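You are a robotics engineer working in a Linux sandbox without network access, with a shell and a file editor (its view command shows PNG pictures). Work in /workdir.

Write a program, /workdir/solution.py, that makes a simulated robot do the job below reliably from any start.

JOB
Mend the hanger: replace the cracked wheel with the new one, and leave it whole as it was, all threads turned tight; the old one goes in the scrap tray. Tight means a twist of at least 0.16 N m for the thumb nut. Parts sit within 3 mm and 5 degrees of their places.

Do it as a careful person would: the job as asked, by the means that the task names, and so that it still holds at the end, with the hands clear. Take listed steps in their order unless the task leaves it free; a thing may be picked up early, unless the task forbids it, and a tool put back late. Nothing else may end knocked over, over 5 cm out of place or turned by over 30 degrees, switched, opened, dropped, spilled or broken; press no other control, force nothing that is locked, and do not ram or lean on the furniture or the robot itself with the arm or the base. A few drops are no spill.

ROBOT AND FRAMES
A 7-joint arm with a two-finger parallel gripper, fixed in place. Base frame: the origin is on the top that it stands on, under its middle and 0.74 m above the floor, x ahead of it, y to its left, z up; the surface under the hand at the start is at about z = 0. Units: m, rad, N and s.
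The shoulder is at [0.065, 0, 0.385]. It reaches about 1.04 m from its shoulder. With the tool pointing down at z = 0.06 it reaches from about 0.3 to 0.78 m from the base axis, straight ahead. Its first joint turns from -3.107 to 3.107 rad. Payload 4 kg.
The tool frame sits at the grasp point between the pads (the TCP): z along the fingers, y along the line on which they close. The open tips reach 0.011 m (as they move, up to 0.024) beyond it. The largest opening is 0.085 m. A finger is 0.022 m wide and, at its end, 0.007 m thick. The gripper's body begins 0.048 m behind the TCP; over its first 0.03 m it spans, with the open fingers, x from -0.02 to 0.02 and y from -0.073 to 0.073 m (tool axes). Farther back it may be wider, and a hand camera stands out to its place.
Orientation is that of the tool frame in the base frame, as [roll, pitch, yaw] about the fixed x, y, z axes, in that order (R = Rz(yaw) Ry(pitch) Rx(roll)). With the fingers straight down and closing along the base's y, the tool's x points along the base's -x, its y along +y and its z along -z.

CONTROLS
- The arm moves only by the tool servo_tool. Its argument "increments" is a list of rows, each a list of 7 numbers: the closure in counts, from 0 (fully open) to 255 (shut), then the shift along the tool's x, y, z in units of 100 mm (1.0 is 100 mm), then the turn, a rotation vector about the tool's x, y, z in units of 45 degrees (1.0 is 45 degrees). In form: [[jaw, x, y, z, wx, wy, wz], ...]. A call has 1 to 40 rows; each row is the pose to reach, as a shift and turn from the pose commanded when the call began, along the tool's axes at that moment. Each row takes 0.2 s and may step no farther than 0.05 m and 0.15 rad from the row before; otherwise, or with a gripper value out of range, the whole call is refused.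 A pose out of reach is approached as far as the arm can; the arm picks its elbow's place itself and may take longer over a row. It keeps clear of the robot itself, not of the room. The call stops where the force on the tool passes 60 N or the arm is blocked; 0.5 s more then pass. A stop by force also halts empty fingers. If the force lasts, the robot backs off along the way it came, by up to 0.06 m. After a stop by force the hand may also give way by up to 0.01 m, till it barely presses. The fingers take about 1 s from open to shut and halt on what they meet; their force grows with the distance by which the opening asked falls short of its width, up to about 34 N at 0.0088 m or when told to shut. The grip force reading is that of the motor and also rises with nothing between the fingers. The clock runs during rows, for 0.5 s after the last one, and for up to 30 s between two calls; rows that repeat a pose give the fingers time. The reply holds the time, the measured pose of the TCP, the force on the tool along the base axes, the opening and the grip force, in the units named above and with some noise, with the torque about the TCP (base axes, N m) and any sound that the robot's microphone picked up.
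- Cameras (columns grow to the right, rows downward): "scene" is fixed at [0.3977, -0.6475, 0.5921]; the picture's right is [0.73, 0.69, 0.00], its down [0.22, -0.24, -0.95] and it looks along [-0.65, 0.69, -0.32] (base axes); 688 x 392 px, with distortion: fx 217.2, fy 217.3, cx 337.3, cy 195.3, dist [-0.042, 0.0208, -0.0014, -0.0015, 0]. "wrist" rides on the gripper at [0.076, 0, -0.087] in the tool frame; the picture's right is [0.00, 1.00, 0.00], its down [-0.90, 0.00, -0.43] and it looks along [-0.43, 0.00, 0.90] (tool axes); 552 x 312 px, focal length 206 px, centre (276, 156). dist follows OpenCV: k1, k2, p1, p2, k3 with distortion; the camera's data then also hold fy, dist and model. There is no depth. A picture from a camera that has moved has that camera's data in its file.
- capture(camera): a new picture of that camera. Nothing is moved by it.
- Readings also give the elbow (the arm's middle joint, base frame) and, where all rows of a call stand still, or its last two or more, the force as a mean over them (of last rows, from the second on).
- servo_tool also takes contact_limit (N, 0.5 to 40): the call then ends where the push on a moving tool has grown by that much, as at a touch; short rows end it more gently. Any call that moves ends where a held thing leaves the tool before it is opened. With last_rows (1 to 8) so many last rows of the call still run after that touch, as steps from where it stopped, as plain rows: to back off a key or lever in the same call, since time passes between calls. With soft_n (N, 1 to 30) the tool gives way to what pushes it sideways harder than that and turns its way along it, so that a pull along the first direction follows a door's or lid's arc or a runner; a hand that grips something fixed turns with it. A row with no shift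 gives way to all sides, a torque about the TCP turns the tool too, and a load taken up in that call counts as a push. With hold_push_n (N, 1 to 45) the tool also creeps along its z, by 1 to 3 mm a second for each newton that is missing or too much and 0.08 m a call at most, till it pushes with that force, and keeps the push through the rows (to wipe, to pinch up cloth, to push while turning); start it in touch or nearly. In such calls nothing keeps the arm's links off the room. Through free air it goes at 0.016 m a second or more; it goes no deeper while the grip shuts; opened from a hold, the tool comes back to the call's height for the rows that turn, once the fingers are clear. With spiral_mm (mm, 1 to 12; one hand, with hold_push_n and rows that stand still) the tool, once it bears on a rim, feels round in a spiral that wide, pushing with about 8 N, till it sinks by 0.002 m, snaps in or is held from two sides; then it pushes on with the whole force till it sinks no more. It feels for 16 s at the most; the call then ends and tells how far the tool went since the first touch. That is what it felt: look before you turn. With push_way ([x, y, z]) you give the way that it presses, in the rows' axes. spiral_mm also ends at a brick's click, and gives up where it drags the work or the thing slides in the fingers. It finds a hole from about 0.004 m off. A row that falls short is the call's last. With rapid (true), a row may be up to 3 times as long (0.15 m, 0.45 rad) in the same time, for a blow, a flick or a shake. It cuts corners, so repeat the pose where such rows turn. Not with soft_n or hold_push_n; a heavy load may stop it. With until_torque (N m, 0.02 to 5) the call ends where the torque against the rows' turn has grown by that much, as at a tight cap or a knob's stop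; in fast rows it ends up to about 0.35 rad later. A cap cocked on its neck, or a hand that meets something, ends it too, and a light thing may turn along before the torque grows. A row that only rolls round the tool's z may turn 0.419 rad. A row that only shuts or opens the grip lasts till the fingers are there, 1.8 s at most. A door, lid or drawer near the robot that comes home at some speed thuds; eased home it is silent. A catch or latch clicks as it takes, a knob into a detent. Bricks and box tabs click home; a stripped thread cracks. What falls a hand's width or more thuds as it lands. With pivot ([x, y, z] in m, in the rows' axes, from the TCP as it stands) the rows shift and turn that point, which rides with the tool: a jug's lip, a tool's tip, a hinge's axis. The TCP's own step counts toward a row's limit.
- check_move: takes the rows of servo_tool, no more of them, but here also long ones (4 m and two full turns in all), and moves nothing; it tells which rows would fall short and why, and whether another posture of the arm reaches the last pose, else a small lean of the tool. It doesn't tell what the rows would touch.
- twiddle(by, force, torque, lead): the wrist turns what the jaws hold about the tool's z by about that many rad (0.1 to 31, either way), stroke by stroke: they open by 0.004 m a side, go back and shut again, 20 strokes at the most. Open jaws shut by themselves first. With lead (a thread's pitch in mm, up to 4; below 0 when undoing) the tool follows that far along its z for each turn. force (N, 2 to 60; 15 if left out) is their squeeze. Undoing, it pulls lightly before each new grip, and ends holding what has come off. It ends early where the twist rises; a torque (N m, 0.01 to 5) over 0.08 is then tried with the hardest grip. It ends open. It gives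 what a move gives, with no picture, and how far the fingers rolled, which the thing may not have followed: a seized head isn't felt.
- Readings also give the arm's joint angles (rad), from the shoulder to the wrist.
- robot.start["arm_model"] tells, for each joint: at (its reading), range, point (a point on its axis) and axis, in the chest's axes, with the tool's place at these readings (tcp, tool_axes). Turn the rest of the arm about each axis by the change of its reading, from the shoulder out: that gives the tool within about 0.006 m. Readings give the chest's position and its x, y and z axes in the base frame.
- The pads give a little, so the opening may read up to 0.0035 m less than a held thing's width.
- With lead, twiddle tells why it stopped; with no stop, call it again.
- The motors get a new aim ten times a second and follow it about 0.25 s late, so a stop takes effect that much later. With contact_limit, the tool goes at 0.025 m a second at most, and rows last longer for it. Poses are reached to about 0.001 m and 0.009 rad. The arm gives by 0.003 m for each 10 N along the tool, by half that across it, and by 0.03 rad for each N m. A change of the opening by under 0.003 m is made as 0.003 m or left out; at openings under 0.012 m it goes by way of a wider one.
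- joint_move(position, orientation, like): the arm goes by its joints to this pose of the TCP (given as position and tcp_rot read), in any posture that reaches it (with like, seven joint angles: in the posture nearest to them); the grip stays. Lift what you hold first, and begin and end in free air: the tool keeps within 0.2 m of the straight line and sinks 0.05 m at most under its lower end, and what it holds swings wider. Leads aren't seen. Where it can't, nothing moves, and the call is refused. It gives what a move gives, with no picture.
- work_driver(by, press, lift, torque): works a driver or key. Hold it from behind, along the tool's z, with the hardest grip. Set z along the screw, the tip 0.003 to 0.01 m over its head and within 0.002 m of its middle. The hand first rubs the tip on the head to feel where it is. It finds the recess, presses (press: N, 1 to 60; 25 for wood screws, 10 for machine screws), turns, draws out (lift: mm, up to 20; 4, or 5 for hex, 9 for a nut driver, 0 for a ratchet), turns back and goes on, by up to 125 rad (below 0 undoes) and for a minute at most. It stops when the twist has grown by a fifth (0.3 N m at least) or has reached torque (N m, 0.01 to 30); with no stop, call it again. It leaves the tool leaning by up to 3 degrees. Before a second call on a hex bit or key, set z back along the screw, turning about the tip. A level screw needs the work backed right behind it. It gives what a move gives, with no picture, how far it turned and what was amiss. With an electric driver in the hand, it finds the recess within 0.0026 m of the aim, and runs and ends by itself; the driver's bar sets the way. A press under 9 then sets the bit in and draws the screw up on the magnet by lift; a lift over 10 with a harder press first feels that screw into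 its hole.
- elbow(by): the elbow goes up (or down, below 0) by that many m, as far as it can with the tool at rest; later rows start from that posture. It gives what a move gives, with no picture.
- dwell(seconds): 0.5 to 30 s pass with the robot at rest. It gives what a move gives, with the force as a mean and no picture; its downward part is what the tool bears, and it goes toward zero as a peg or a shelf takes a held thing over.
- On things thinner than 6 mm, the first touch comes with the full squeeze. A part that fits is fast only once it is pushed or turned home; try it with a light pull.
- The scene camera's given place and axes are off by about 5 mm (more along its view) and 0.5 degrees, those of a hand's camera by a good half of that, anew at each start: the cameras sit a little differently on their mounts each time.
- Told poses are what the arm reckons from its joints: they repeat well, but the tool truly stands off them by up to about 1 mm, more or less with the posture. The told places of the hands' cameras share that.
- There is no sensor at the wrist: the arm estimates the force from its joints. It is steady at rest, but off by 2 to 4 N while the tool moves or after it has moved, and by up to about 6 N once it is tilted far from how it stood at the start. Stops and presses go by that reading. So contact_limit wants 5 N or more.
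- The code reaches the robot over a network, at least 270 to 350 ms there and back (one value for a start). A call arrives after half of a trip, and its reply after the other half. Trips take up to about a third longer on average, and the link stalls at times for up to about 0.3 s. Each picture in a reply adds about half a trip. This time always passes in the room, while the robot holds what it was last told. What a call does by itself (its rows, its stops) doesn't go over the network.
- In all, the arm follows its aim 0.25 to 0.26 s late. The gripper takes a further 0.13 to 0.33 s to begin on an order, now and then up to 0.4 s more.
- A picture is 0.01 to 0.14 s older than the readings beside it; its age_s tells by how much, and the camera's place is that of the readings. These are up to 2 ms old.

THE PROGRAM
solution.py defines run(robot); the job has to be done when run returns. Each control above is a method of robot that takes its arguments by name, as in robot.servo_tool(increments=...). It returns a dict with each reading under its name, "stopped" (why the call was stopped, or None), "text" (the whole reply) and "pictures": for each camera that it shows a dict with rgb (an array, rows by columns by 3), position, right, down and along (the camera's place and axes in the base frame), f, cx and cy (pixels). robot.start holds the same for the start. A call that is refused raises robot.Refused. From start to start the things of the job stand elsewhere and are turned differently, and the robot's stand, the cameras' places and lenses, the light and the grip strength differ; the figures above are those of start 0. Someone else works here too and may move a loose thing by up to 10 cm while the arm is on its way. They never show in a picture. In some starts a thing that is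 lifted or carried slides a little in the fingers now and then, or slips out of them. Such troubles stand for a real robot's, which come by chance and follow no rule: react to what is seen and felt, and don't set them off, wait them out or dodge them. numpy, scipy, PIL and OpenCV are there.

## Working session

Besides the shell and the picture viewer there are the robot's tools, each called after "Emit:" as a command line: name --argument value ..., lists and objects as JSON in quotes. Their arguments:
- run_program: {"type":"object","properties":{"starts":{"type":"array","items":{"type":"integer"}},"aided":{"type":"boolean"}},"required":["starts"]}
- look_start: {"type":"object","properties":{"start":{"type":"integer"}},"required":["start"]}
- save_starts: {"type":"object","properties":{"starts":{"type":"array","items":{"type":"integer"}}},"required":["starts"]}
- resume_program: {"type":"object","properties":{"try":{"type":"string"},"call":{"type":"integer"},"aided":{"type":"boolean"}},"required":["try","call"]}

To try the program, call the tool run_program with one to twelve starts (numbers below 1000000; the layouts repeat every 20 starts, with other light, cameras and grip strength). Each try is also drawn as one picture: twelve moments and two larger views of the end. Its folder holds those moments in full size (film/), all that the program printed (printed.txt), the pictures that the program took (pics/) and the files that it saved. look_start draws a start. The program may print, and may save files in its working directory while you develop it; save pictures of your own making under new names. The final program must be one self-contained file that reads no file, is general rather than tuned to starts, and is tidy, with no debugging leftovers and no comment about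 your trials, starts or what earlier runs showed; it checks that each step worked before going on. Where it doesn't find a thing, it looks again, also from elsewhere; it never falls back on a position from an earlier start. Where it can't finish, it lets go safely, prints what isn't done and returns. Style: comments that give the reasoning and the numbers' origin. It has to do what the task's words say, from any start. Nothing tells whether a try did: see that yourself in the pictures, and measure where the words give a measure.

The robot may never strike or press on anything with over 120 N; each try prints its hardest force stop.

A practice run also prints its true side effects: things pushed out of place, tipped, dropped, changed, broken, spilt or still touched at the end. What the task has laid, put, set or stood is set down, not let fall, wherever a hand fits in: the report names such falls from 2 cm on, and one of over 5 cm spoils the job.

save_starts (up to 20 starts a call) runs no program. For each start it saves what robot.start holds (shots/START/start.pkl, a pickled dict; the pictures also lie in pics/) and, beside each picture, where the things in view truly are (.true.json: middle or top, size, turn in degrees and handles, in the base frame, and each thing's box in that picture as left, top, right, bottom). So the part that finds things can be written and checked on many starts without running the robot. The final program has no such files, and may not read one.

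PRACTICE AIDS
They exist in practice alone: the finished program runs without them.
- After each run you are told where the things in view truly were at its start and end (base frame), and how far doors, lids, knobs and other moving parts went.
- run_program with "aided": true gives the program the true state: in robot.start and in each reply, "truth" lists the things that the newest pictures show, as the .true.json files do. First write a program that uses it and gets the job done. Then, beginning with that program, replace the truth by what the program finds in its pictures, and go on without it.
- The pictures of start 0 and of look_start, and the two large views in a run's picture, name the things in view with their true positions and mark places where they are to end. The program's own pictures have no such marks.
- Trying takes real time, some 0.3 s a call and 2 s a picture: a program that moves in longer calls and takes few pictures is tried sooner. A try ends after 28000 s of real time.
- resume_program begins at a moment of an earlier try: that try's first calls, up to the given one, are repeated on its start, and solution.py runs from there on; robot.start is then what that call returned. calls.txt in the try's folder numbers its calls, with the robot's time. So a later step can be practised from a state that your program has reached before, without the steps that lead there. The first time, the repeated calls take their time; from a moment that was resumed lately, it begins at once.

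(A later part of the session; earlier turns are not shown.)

View /workdir/view/wrist0.png

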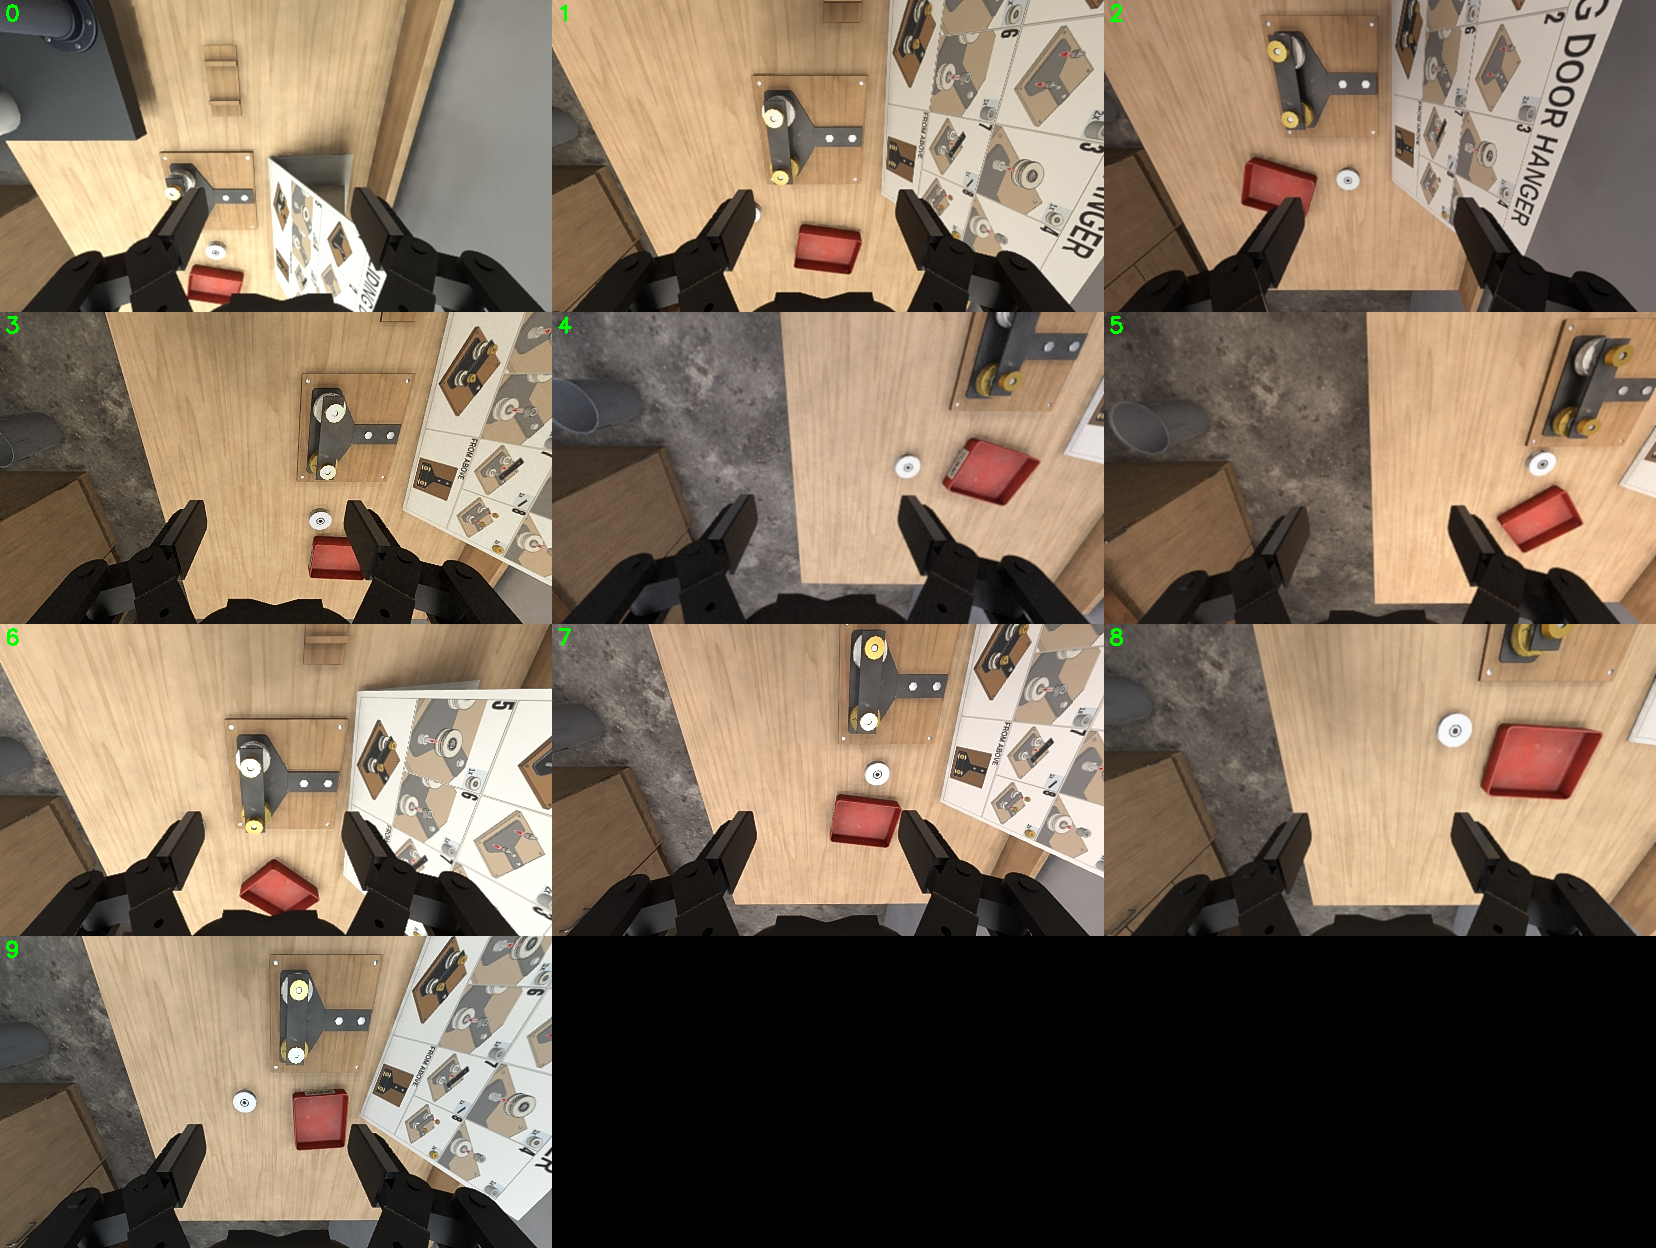

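View /workdir/view/wrist1.png

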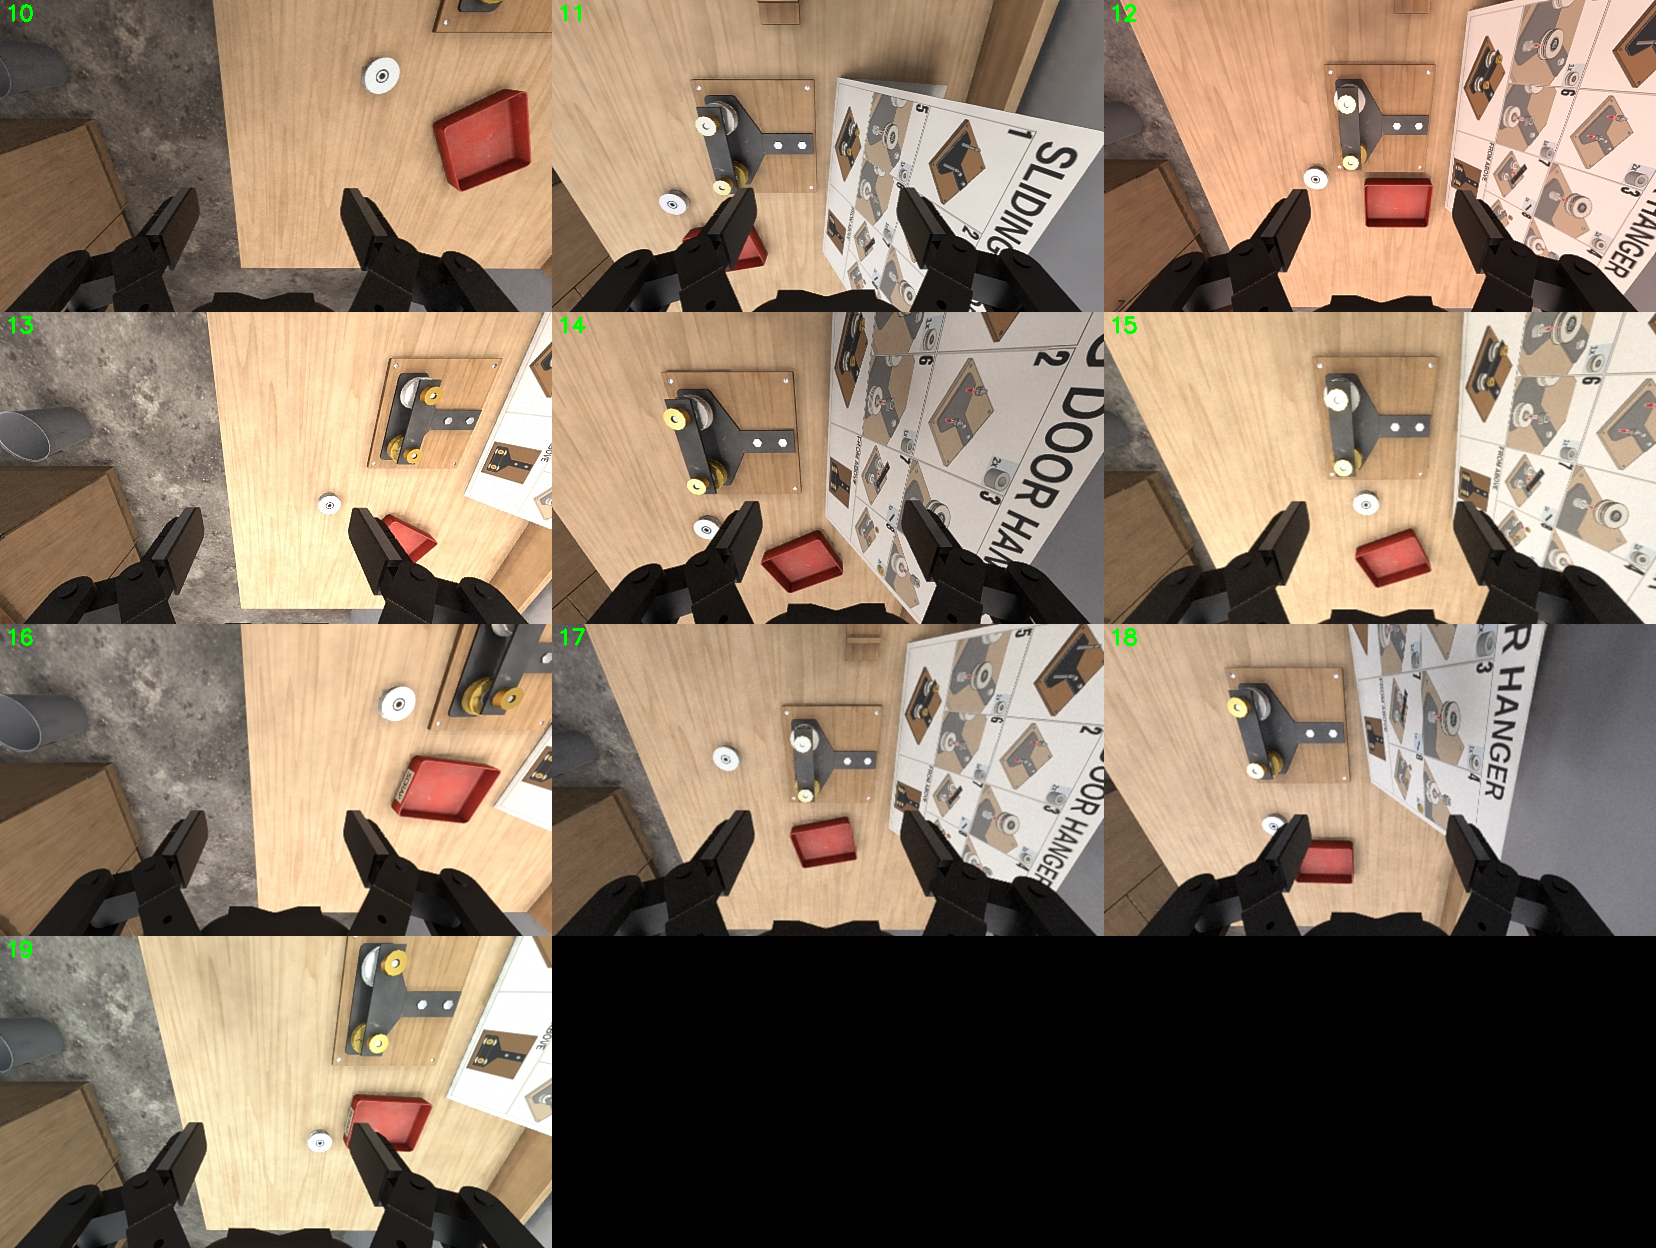

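View /workdir/view/scene0.png

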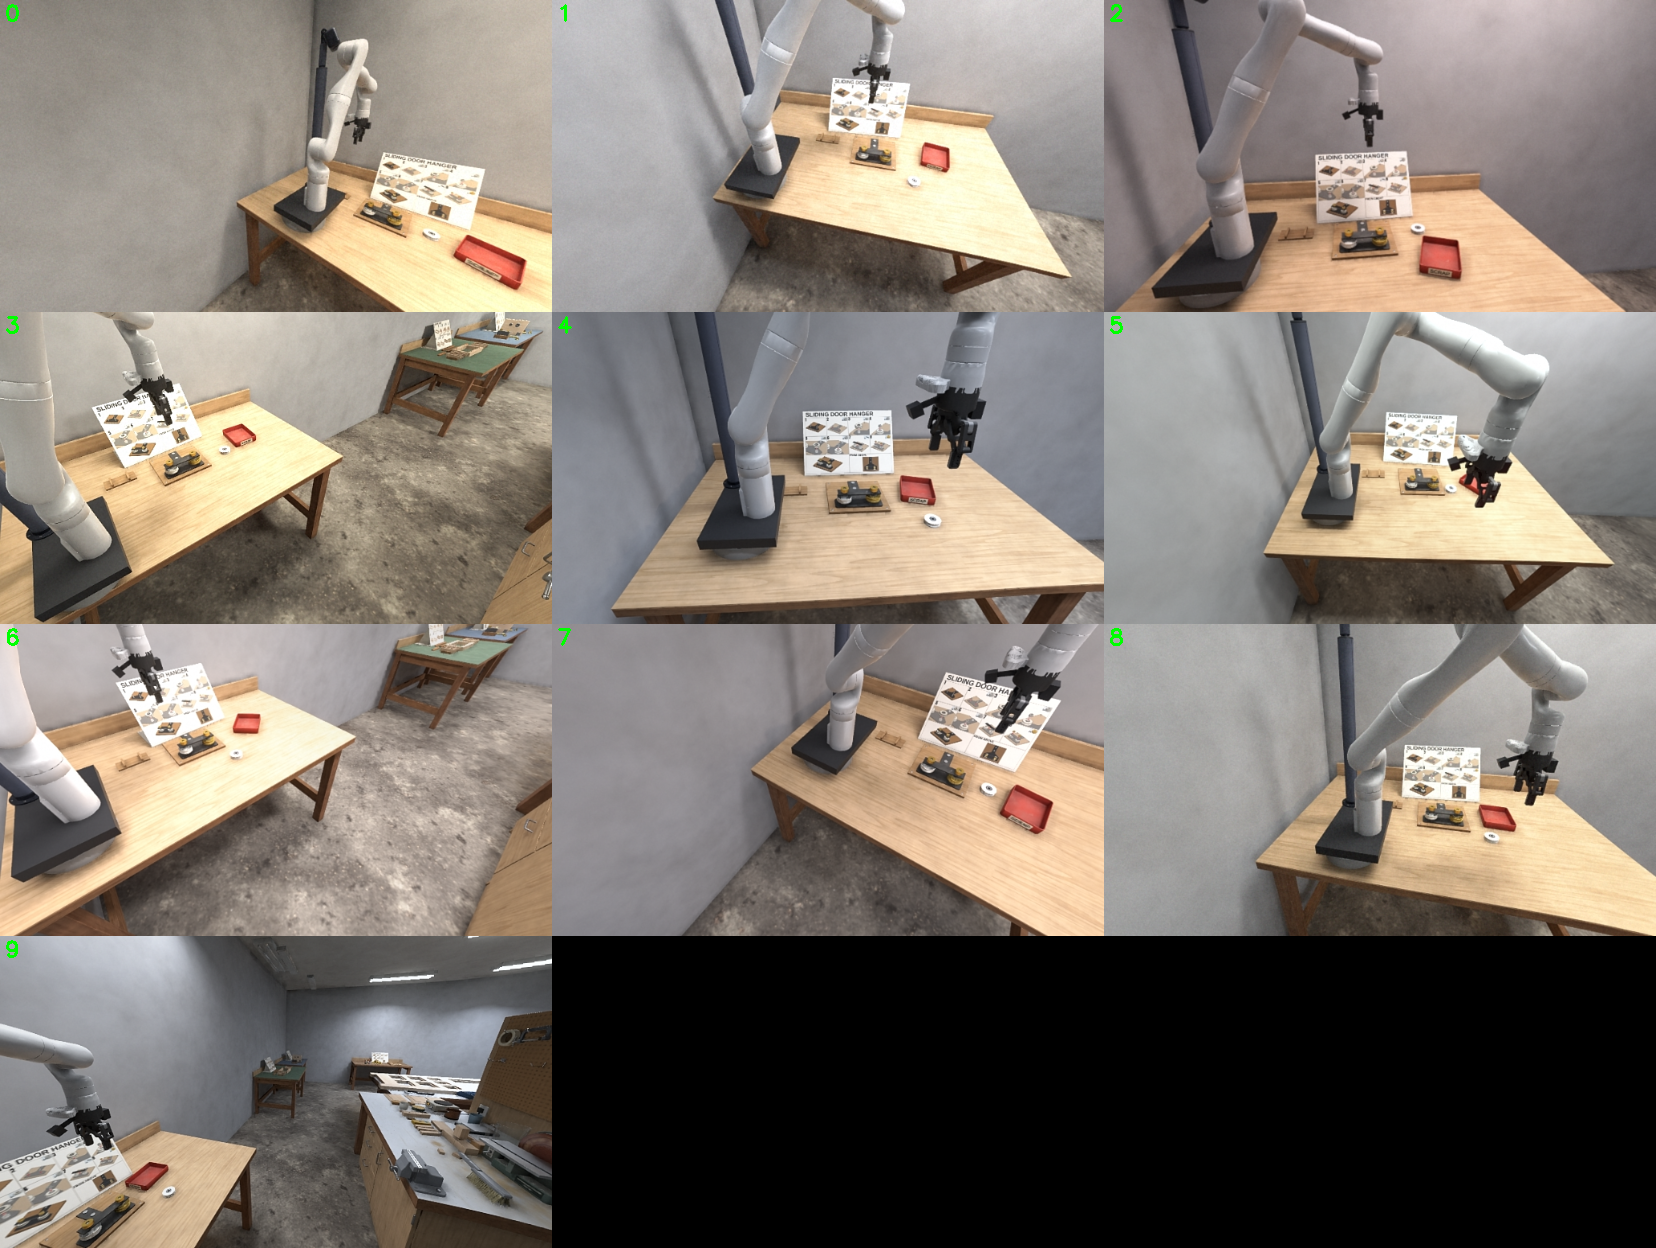

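```bash
cd /workdir; cat > base.py <<'E'
import numpy as np, cv2, pickle
from scipy.spatial.transform import Rotation as Rot
def down(yaw=0.0, pitch=0.0):
    return (Rot.from_euler('z',yaw)*Rot.from_euler('y',-pitch)).as_matrix()@np.diag([-1.,1,-1])
class Arm:
    def __init__(s,robot):
        s.r=robot; s.last=robot.start; s.jaw=0; s.log=[]
    @property
    def p(s): return np.array(s.last['position'])
    @property
    def R(s): return Rot.from_euler('xyz',s.last['tcp_rot']).as_matrix()
    def call(s,name,**k):
        s.last=getattr(s.r,name)(**k)
        print('>>',name,{a:b for a,b in k.items() if a!='increments'},len(k.get('increments',[])),list(s.last.get('pictures',{})));print('   ',s.last['text'].replace('\n',' | '))
        return s.last
    def go(s,p,R=None,jaw=None,step=0.04,hold=1,**k):
        if jaw is not None: s.jaw=jaw
        R0=s.R; R=R0 if R is None else R
        d=R0.T@(np.array(p)-s.p); w=Rot.from_matrix(R0.T@R).as_rotvec()
        n=int(max(1,np.ceil(np.linalg.norm(d)/step),np.ceil(np.linalg.norm(w)/0.14)))
        rows=[[s.jaw,*(d*t*10),*(w*t/(np.pi/4))] for t in list(np.arange(1,n+1)/n)+[1]*hold]
        return s.call('servo_tool',increments=[[float(x) for x in r] for r in rows],**k)
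    def shot(s,cam='wrist'):
        r=s.r.capture(camera=cam); s.log.append(r); return r
E
cat base.py > solution.py; cat >> solution.py <<'E'
def run(robot):
    a=Arm(robot)
    print([t for t in robot.start['truth']])
    H=np.array([0.5,0.24,0])
    a.go(H+[0,-0.05,0.3],down(0))
    r=a.shot(); print(r.keys()); print(r['text'])
    # leaflet: camera looks toward +y
    a.go([0.43,0.28,0.22],down(np.pi/2,0.6)); a.shot()
    a.go([0.43,0.34,0.20],down(np.pi/2,0.75)); a.shot()
    a.go(H+[0,0,0.2],down(np.pi/2)); a.shot()
    a.go(H+[0,0,0.12],down(np.pi/2)); a.shot()
    a.go(H+[0,-0.05,0.09],down(np.pi/2,0.6)); a.shot()
    a.go(H+[0.055,-0.05,0.07],down(np.pi/2,0.9)); a.shot()
    a.go(H+[0,0,0.2],down(np.pi/2))
    a.go(H+[0.055,0,0.11],down(0)); a.shot()
    a.go(H+[-0.055,0,0.11],down(0)); a.shot()
    for j in (50,100,150,200,255):
        a.go(H+[-0.055,0,0.15],down(0),jaw=j,hold=5); a.shot()
    a.go([0.26,0.33,0.15],down(0),jaw=0); a.shot()
    a.go([0.24,0.33,0.07],down(0),jaw=0); a.shot()
    pickle.dump(a.log,open('log.pkl','wb'))
E
```

```text
(no output)
```

Emit:
run_program --starts '[1]' --aided true

```text
start 1: the program ran to its end; ended at 40 s after 33 calls; force stops 0; side effects: none; picture: runs/003_start1/film.png
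truly, at the start (base frame, m): wheel middle [0.445, 0.24, 0.039], turned 0.0 degrees; wheel middle [0.694, 0.136, 0.009], turned -18.0 degrees; hanger cover plate middle [0.5, 0.24, 0.063], turned 0.0 degrees; thumb nut middle [0.445, 0.24, 0.074], turned 0.0 degrees; thumb nut middle [0.555, 0.24, 0.074], turned 0.0 degrees; cracked wheel middle [0.555, 0.24, 0.039], turned 0.0 degrees; scrap top [0.815, 0.323, 0.004], turned -11.0 degrees; leaflet middle [0.429, 0.532, 0.133], turned 4.0 degrees; plate rest middle [0.24, 0.35, 0.01], turned 0.0 degrees
truly, at the end (base frame, m): wheel middle [0.445, 0.24, 0.039], turned 0.0 degrees; wheel middle [0.694, 0.136, 0.009], turned -18.0 degrees; hanger cover plate middle [0.5, 0.24, 0.063], turned 0.0 degrees; thumb nut middle [0.445, 0.24, 0.074], turned 0.0 degrees; thumb nut middle [0.555, 0.24, 0.074], turned 0.0 degrees; cracked wheel middle [0.555, 0.24, 0.039], turned 0.0 degrees; scrap top [0.815, 0.323, 0.004], turned -11.0 degrees; plate rest middle [0.24, 0.35, 0.01], turned 0.0 degrees; leaflet middle [0.429, 0.532, 0.133], turned 4.0 degrees
445, 0.2399, 0.1496] | tcp_rot: [3.138, -0.003, 3.14] | wrist_force: [-1.3, 0.0, -0.9] | mean force: [-1.35, -0.07, -0.75] | wrist_torque: [0.1, -0.29, 0.1] | grip_width: 0.0352 | gripper_force: 0.0 | joint angles: [-0.136, 1.539, -1.738, 1.791, 1.501, 1.723, 1.477] | elbow: [0.4751, -0.0699, 0.4041] | joints allow a turn about the tool's z of: [6.283, -1.571] | chest position: [-0.0, -0.0001, 0.3847] | chest axes: [[1.0, 0.0, 0.0], [0.0, 1.0, 0.0], [0.0, 0.0, 1.0]]
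>> servo_tool {} 6 []
    time_s: 31.9 | position: [0.4454, 0.2397, 0.1502] | tcp_rot: [3.141, 0.005, -3.138] | wrist_force: [-0.3, 0.1, 0.7] | mean force: [-0.28, 0.08, 0.6] | wrist_torque: [0.03, -0.26, 0.06] | grip_width: 0.0182 | gripper_force: 0.1 | joint angles: [-0.133, 1.536, -1.735, 1.794, 1.504, 1.723, 1.478] | elbow: [0.475, -0.069, 0.406] | joints allow a turn about the tool's z of: [6.283, -1.571] | chest position: [-0.0, -0.0001, 0.3847] | chest axes: [[1.0, 0.0, 0.0], [0.0, 1.0, 0.0], [0.0, 0.0, 1.0]]
>> servo_tool {} 6 []
    time_s: 34.5 | position: [0.4446, 0.2397, 0.1505] | tcp_rot: [-3.14, -0.003, -3.138] | wrist_force: [-0.7, 0.8, 0.6] | mean force: [-0.62, 0.89, 0.58] | wrist_torque: [-0.06, -0.27, 0.07] | grip_width: 0.0 | gripper_force: 33.4 | joint angles: [-0.133, 1.536, -1.735, 1.789, 1.497, 1.724, 1.482] | elbow: [0.4749, -0.0679, 0.406] | joints allow a turn about the tool's z of: [6.283, -1.571] | chest position: [-0.0, -0.0001, 0.3847] | chest axes: [[1.0, 0.0, 0.0], [0.0, 1.0, 0.0], [0.0, 0.0, 1.0]]
>> servo_tool {} 7 []
    time_s: 37.2 | position: [0.2603, 0.3307, 0.1492] | tcp_rot: [-3.138, 0.005, -3.141] | wrist_force: [-1.0, -0.8, 0.2] | wrist_torque: [0.28, -0.13, 0.09] | grip_width: 0.0851 | gripper_force: 0.1 | joint angles: [0.269, 1.489, -1.705, 2.018, 1.44, 1.662, 0.845] | elbow: [0.4671, 0.0991, 0.4259] | joints allow a turn about the tool's z of: [6.283, -2.094] | chest position: [-0.0, -0.0001, 0.3847] | chest axes: [[1.0, 0.0001, 0.0], [-0.0001, 1.0, 0.0], [0.0, 0.0, 1.0]]
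>> servo_tool {} 4 []
    time_s: 39.4 | position: [0.2395, 0.3301, 0.0695] | tcp_rot: [3.138, -0.002, 3.14] | wrist_force: [0.5, 1.0, -0.6] | wrist_torque: [-0.08, 0.09, 0.1] | grip_width: 0.0851 | gripper_force: 0.0 | joint angles: [0.293, 1.632, -1.564, 2.079, 1.63, 1.592, 0.768] | elbow: [0.466, 0.111, 0.3651] | joints allow a turn about the tool's z of: [3.84, -2.269] | chest position: [-0.0, -0.0001, 0.3847] | chest axes: [[1.0, 0.0, 0.0], [0.0, 1.0, 0.0], [0.0, 0.0, 1.0]]
```

```bash
cd /workdir; ls -R runs/003_start1; head -c 7000 runs/003_start1/printed.txt; cat runs/003_start1/calls.txt | head -20
```

```text
runs/003_start1:
calls.txt
film
film.png
log.pkl
pics
printed.txt
solution.py

runs/003_start1/film:
00_0s.png
01_6s.png
02_6s.png
03_12s.png
04_19s.png
05_25s.png
06_25s.png
07_30s.png
08_35s.png
09_40s.png
10_40s.png
11_40s.png

runs/003_start1/pics:
000_scene.json
000_scene.png
000_wrist.json
000_wrist.png
002_wrist.json
002_wrist.png
005_wrist.json
005_wrist.png
007_wrist.json
007_wrist.png
009_wrist.json
009_wrist.png
011_wrist.json
011_wrist.png
014_wrist.json
014_wrist.png
016_wrist.json
016_wrist.png
020_wrist.json
020_wrist.png
022_wrist.json
022_wrist.png
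024_wrist.json
024_wrist.png
027_wrist.json
027_wrist.png
029_wrist.json
029_wrist.png
032_wrist.json
032_wrist.png
034_wrist.json
034_wrist.png
037_wrist.json
037_wrist.png
039_wrist.json
039_wrist.png
[{'name': 'wheel', 'centre': [0.445, 0.24, 0.039], 'size': [0.055, 0.055, 0.018], 'yaw': 0.0, 'tilt': 0, 'foot_top_z': [0.03, 0.048]}, {'name': 'wheel', 'centre': [0.694, 0.136, 0.009], 'size': [0.055, 0.055, 0.018], 'yaw': -18.0, 'tilt': 0, 'foot_top_z': [0.0, 0.018]}, {'name': 'hanger cover plate', 'centre': [0.5, 0.24, 0.063], 'size': [0.16, 0.036, 0.005], 'yaw': 0.0, 'tilt': 0, 'foot_top_z': [0.06, 0.065]}, {'name': 'thumb nut', 'centre': [0.445, 0.24, 0.074], 'size': [0.029, 0.029, 0.016], 'yaw': 0.0, 'tilt': 0, 'foot_top_z': [0.066, 0.082]}, {'name': 'thumb nut', 'centre': [0.555, 0.24, 0.074], 'size': [0.029, 0.029, 0.016], 'yaw': 0.0, 'tilt': 0, 'foot_top_z': [0.066, 0.082]}, {'name': 'cracked wheel', 'centre': [0.555, 0.24, 0.039], 'size': [0.055, 0.055, 0.018], 'yaw': 0.0, 'tilt': 0, 'foot_top_z': [0.03, 0.048]}, {'name': 'scrap', 'top': [0.815, 0.323, 0.004], 'size': [0.124, 0.154], 'yaw': -11.0}, {'name': 'leaflet', 'centre': [0.429, 0.532, 0.133], 'size': [0.42, 0.193, 0.265], 'yaw': 4.0, 'tilt': 0, 'foot_top_z': [0.0, 0.265]}, {'name': 'plate rest', 'centre': [0.24, 0.35, 0.01], 'size': [0.13, 0.06, 0.02], 'yaw': 0.0, 'tilt': 0, 'foot_top_z': [0.0, 0.02]}]
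>> servo_tool {} 5 []
    time_s: 1.7 | position: [0.4994, 0.1904, 0.3003] | tcp_rot: [3.14, -0.002, -3.141] | wrist_force: [-1.4, 0.7, 0.0] | wrist_torque: [-0.12, -0.21, 0.05] | grip_width: 0.0851 | gripper_force: 0.0 | joint angles: [0.284, 0.506, -0.185, 1.548, 0.099, 1.096, 2.648] | elbow: [0.257, 0.0521, 0.753] | joints allow a turn about the tool's z of: [6.283, -1.222] | chest position: [-0.0, -0.0001, 0.3847] | chest axes: [[1.0, -0.0001, 0.0], [0.0001, 1.0, 0.0], [0.0, 0.0, 1.0]]
dict_keys(['stopped', 'text', 'taken', 'truth', 'pictures'])
taken
>> servo_tool {} 13 []
    time_s: 6.2 | position: [0.4325, 0.2772, 0.222] | tcp_rot: [3.131, 0.592, -1.618] | wrist_force: [-1.2, 1.9, 1.0] | wrist_torque: [-0.17, -0.51, -0.06] | grip_width: 0.0851 | gripper_force: 0.1 | joint angles: [-0.393, 1.71, -2.021, 2.021, 1.539, 1.445, 3.063] | elbow: [0.44, -0.173, 0.3319] | out of reach, approached as far as the arm can: row 12 (row 12: joint 7 at its end (1 is at the shoulder); short by 0.004 m and 0.035 rad) | joints allow a turn about the tool's z of: [6.283, 0.0] | chest position: [-0.0, -0.0001, 0.3847] | chest axes: [[1.0, 0.0, 0.0], [0.0, 1.0, 0.0], [0.0, 0.0, 1.0]]
>> servo_tool {} 3 []
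    time_s: 7.9 | position: [0.4308, 0.2939, 0.2146] | tcp_rot: [3.129, 0.625, -1.616] | wrist_force: [-1.5, 0.4, 0.2] | wrist_torque: [-0.04, -0.54, 0.17] | grip_width: 0.0851 | gripper_force: 0.1 | joint angles: [-0.342, 1.794, -2.073, 2.028, 1.611, 1.492, 3.053] | elbow: [0.4431, -0.1519, 0.2968] | out of reach, approached as far as the arm can: row 1 (row 1: joint 7 at its end (1 is at the shoulder); short by 0.016 m and 0.035 rad) | joints allow a turn about the tool's z of: [6.109, 0.0] | chest position: [-0.0, -0.0001, 0.3847] | chest axes: [[1.0, 0.0, 0.0], [0.0, 1.0, 0.0], [0.0, 0.0, 1.0]]
>> servo_tool {} 6 []
    time_s: 9.5 | position: [0.4361, 0.2892, 0.2124] | tcp_rot: [3.124, 0.58, -1.619] | wrist_force: [-2.2, 1.7, 0.4] | wrist_torque: [-0.24, -0.51, 0.12] | grip_width: 0.0851 | gripper_force: 0.0 | joint angles: [-0.279, 1.843, -2.166, 1.998, 1.637, 1.641, 3.058] | elbow: [0.447, -0.1272, 0.2771] | out of reach, approached as far as the arm can: row 1 (row 1: joint 7 at its end (1 is at the shoulder); short by 0.011 m and 0.07 rad) | joints allow a turn about the tool's z of: [6.109, 0.0] | chest position: [-0.0, -0.0001, 0.3847] | chest axes: [[1.0, 0.0, 0.0], [0.0, 1.0, 0.0], [0.0, 0.0, 1.0]]
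>> servo_tool {} 6 []
    time_s: 11.2 | position: [0.4384, 0.2869, 0.2092] | tcp_rot: [3.131, 0.56, -1.616] | wrist_force: [-1.8, 1.6, 0.4] | wrist_torque: [-0.25, -0.35, 0.17] | grip_width: 0.0851 | gripper_force: 0.0 | joint angles: [-0.29, 1.819, -2.131, 1.991, 1.63, 1.62, 3.06] | elbow: [0.448, -0.1321, 0.287] | out of reach, approached as far as the arm can: row 1 (row 1: joint 7 at its end (1 is at the shoulder); short by 0.02 m and 0.087 rad) | joints allow a turn about the tool's z of: [6.109, 0.0] | chest position: [-0.0, -0.0001, 0.3847] | chest axes: [[1.0, 0.0, 0.0], [0.0, 1.0, 0.0], [0.0, 0.0, 1.0]]
>> servo_tool {} 6 []
    time_s: 12.7 | position: [0.4383, 0.2862, 0.2082] | tcp_rot: [3.133, 0.56, -1.616] | wrist_force: [-1.7, 0.6, 0.6] | wrist_torque: [0.0, -0.32, 0.14] | grip_width: 0.0851 | gripper_force: 0.1 | joint angles: [-0.298, 1.813, -2.119, 1.993, 1.627, 1.606, 3.061] | elbow: [0.4471, -0.1351, 0.289] | out of reach, approached as far as the arm can: row 1 (row 1: joint 7 at its end (1 is at the shoulder); short by 0.032 m and 0.017 rad) | joints allow a turn about the tool's z of: [6.109, 0.0] | chest position: [-0.0, -0.0001, 0.3847] | chest axes: [[1.0, 0.0, 0.0], [0.0, 1.0, 0.0], [0.0, 0.0, 1.0]]
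>> servo_tool {} 7 []
    time_s: 14.3 | position: [0.4385, 0.286, 0.2068] | tcp_rot: [3.131, 0.56, -1.616] | wrist_force: [-2.4, -0.2, 0.4] | wrist_torque: [0.11, -0.44, 0.06] | grip_width: 0.0851 | gripper_force: 0.1 | joint angles: [-0.3, 1.815, -2.117, 1.993, 1.628, 1.604, 3.063] | elbow: [0.4469, -0.1349, 0.288] | out of reach, approached as far as the arm can: row 1 (row 1: joint 7 at its end (1 is at the shoulder); short by 0.033 m and 0.052 rad) | joints allow a turn about the tool's z of: [6.109, 0.0] | chest position: [-0.0, -0.0001, 0.3847] | chest axes: [[1.0, 0.0, 0.0], [0.0, 1.0, 0.0], [0.0, 0.0, 1.0]]
>> servo_tool {} 6 []
    time_s: 15.9 | position: [0.4423, 0.2833, 0.2073] | tcp_rot: [3.133, 0.524, -1.616] | wrist_force: [-0.3, 1.7, 1.5] | wrist_torque: [-0.33, -0.11, 0.12] | grip_width: 0.0851 | gripper_force: 0.0 | joint angles: [-0.298, 1.775, -2.087, 1.969, 1.607, 1.6, 3.065] | elbow: [0.4509, -0.1361, 0.305] | out of reach, approached as far as the arm can: row 1 (row 1: joint 7 at its end (1 is at the shoulder); short by 0.011 m and 0.07 rad) | joints allow a turn about the tool's z of: [6.109, 0.0] | chest position: [-0.0, -0.0001, 0.3847] | chest axes: [[1.0, 0.0, 0.0], [0.0, 1.0, 0.0], [0.0, 0.0, 1.0]]
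>> servo_tool {} 13 []
    time_s: 19.3 | position: [0.5547, 0.2389, 0.1095] | tcp_rot: [-3.136, 0.002, 3.14] | wrist_force: [-0.5, 0.7, -1.0] | wrist_torque: [-0.14, -0.16, 0.22] | grip_width: 0.0851 | gripper_force: 0.1 | joint angles: [-0.112, 1.632, -1.731, 1.44, 1.656, 1.726, 1.824] | elbow: [0.4759, -0.059, 0.365] | joints allow a turn about the tool's z of: [4.887, -1.222] | chest position: [-0.0, -0.0001, 0.3847] | chest axes: [[1.0, 0.0, 0.0], [0.0, 1.0, 0.0], [0.0, 0.0, 1.0]]
>> servo_tool {} 4 []
    time_s: 21.6 | position: [0.445, 0.2402, 0.1108] | tcp_rot: [3.136, 0.0, 3.14] | wrist_force: [-0.5, 1.0, 0.4] | wrist_torque: [0.01, -0.34, -0.01] | grip_width: 0.0851 | gripper_force: 0.0 | joint angles: [-0.141, 1.604, -1.684, 1.808, 1.576, 1.684, 1.475] | elbow: [0.4749, -0.0711, 0.377] | joints allow a turn about the tool's z of: [4.538, -1.571] | ch1 1.7 s servo_tool
2 2.1 s capture
3 6.2 s servo_tool
4 6.5 s capture
5 7.9 s servo_tool
6 8.2 s capture
7 9.5 s servo_tool
8 9.9 s capture
9 11.2 s servo_tool
10 11.5 s capture
11 12.7 s servo_tool
12 13.1 s capture
13 14.3 s servo_tool
14 14.7 s capture
15 15.9 s servo_tool
16 19.3 s servo_tool
17 19.7 s capture
18 21.6 s servo_tool
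19 22.0 s capture
20 24.2 s servo_tool
```

View /workdir/runs/003_start1/film.png

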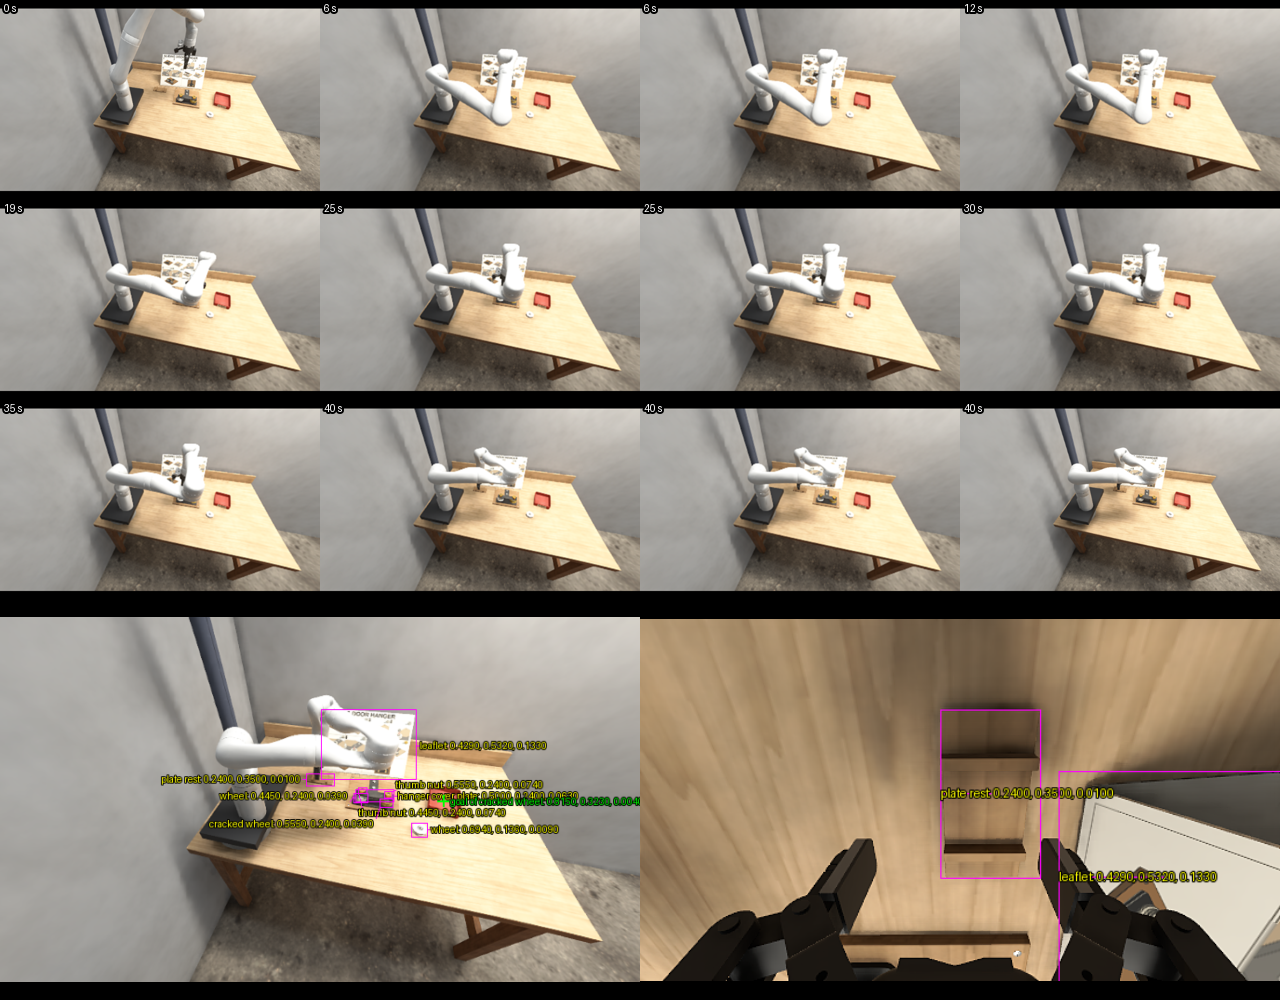

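```bash
cd /workdir; cat > mont.py <<'E'
import sys,cv2,numpy as np
def mont(files,out,cols=3,scale=1.0):
    ims=[]
    for f in files:
        im=cv2.imread(f); im=cv2.resize(im,(int(552*scale),int(312*scale)),interpolation=cv2.INTER_CUBIC)
        cv2.putText(im,f.split('/')[-1][:-4],(5,15),0,0.5,(0,255,0),1); ims.append(im)
    while len(ims)%cols: ims.append(ims[0]*0)
    cv2.imwrite(out,np.vstack([np.hstack(ims[r:r+cols]) for r in range(0,len(ims),cols)]))
if __name__=='__main__':
    mont(sys.argv[4:],sys.argv[1],int(sys.argv[2]),float(sys.argv[3]))
E
P=runs/003_start1/pics; python3 mont.py view/a.png 1 2.5 $P/007_wrist.png; python3 mont.py view/b.png 2 1.6 $P/020_wrist.png $P/022_wrist.png $P/029_wrist.png $P/034_wrist.png $P/037_wrist.png $P/039_wrist.png
```

```text
(no output)
```

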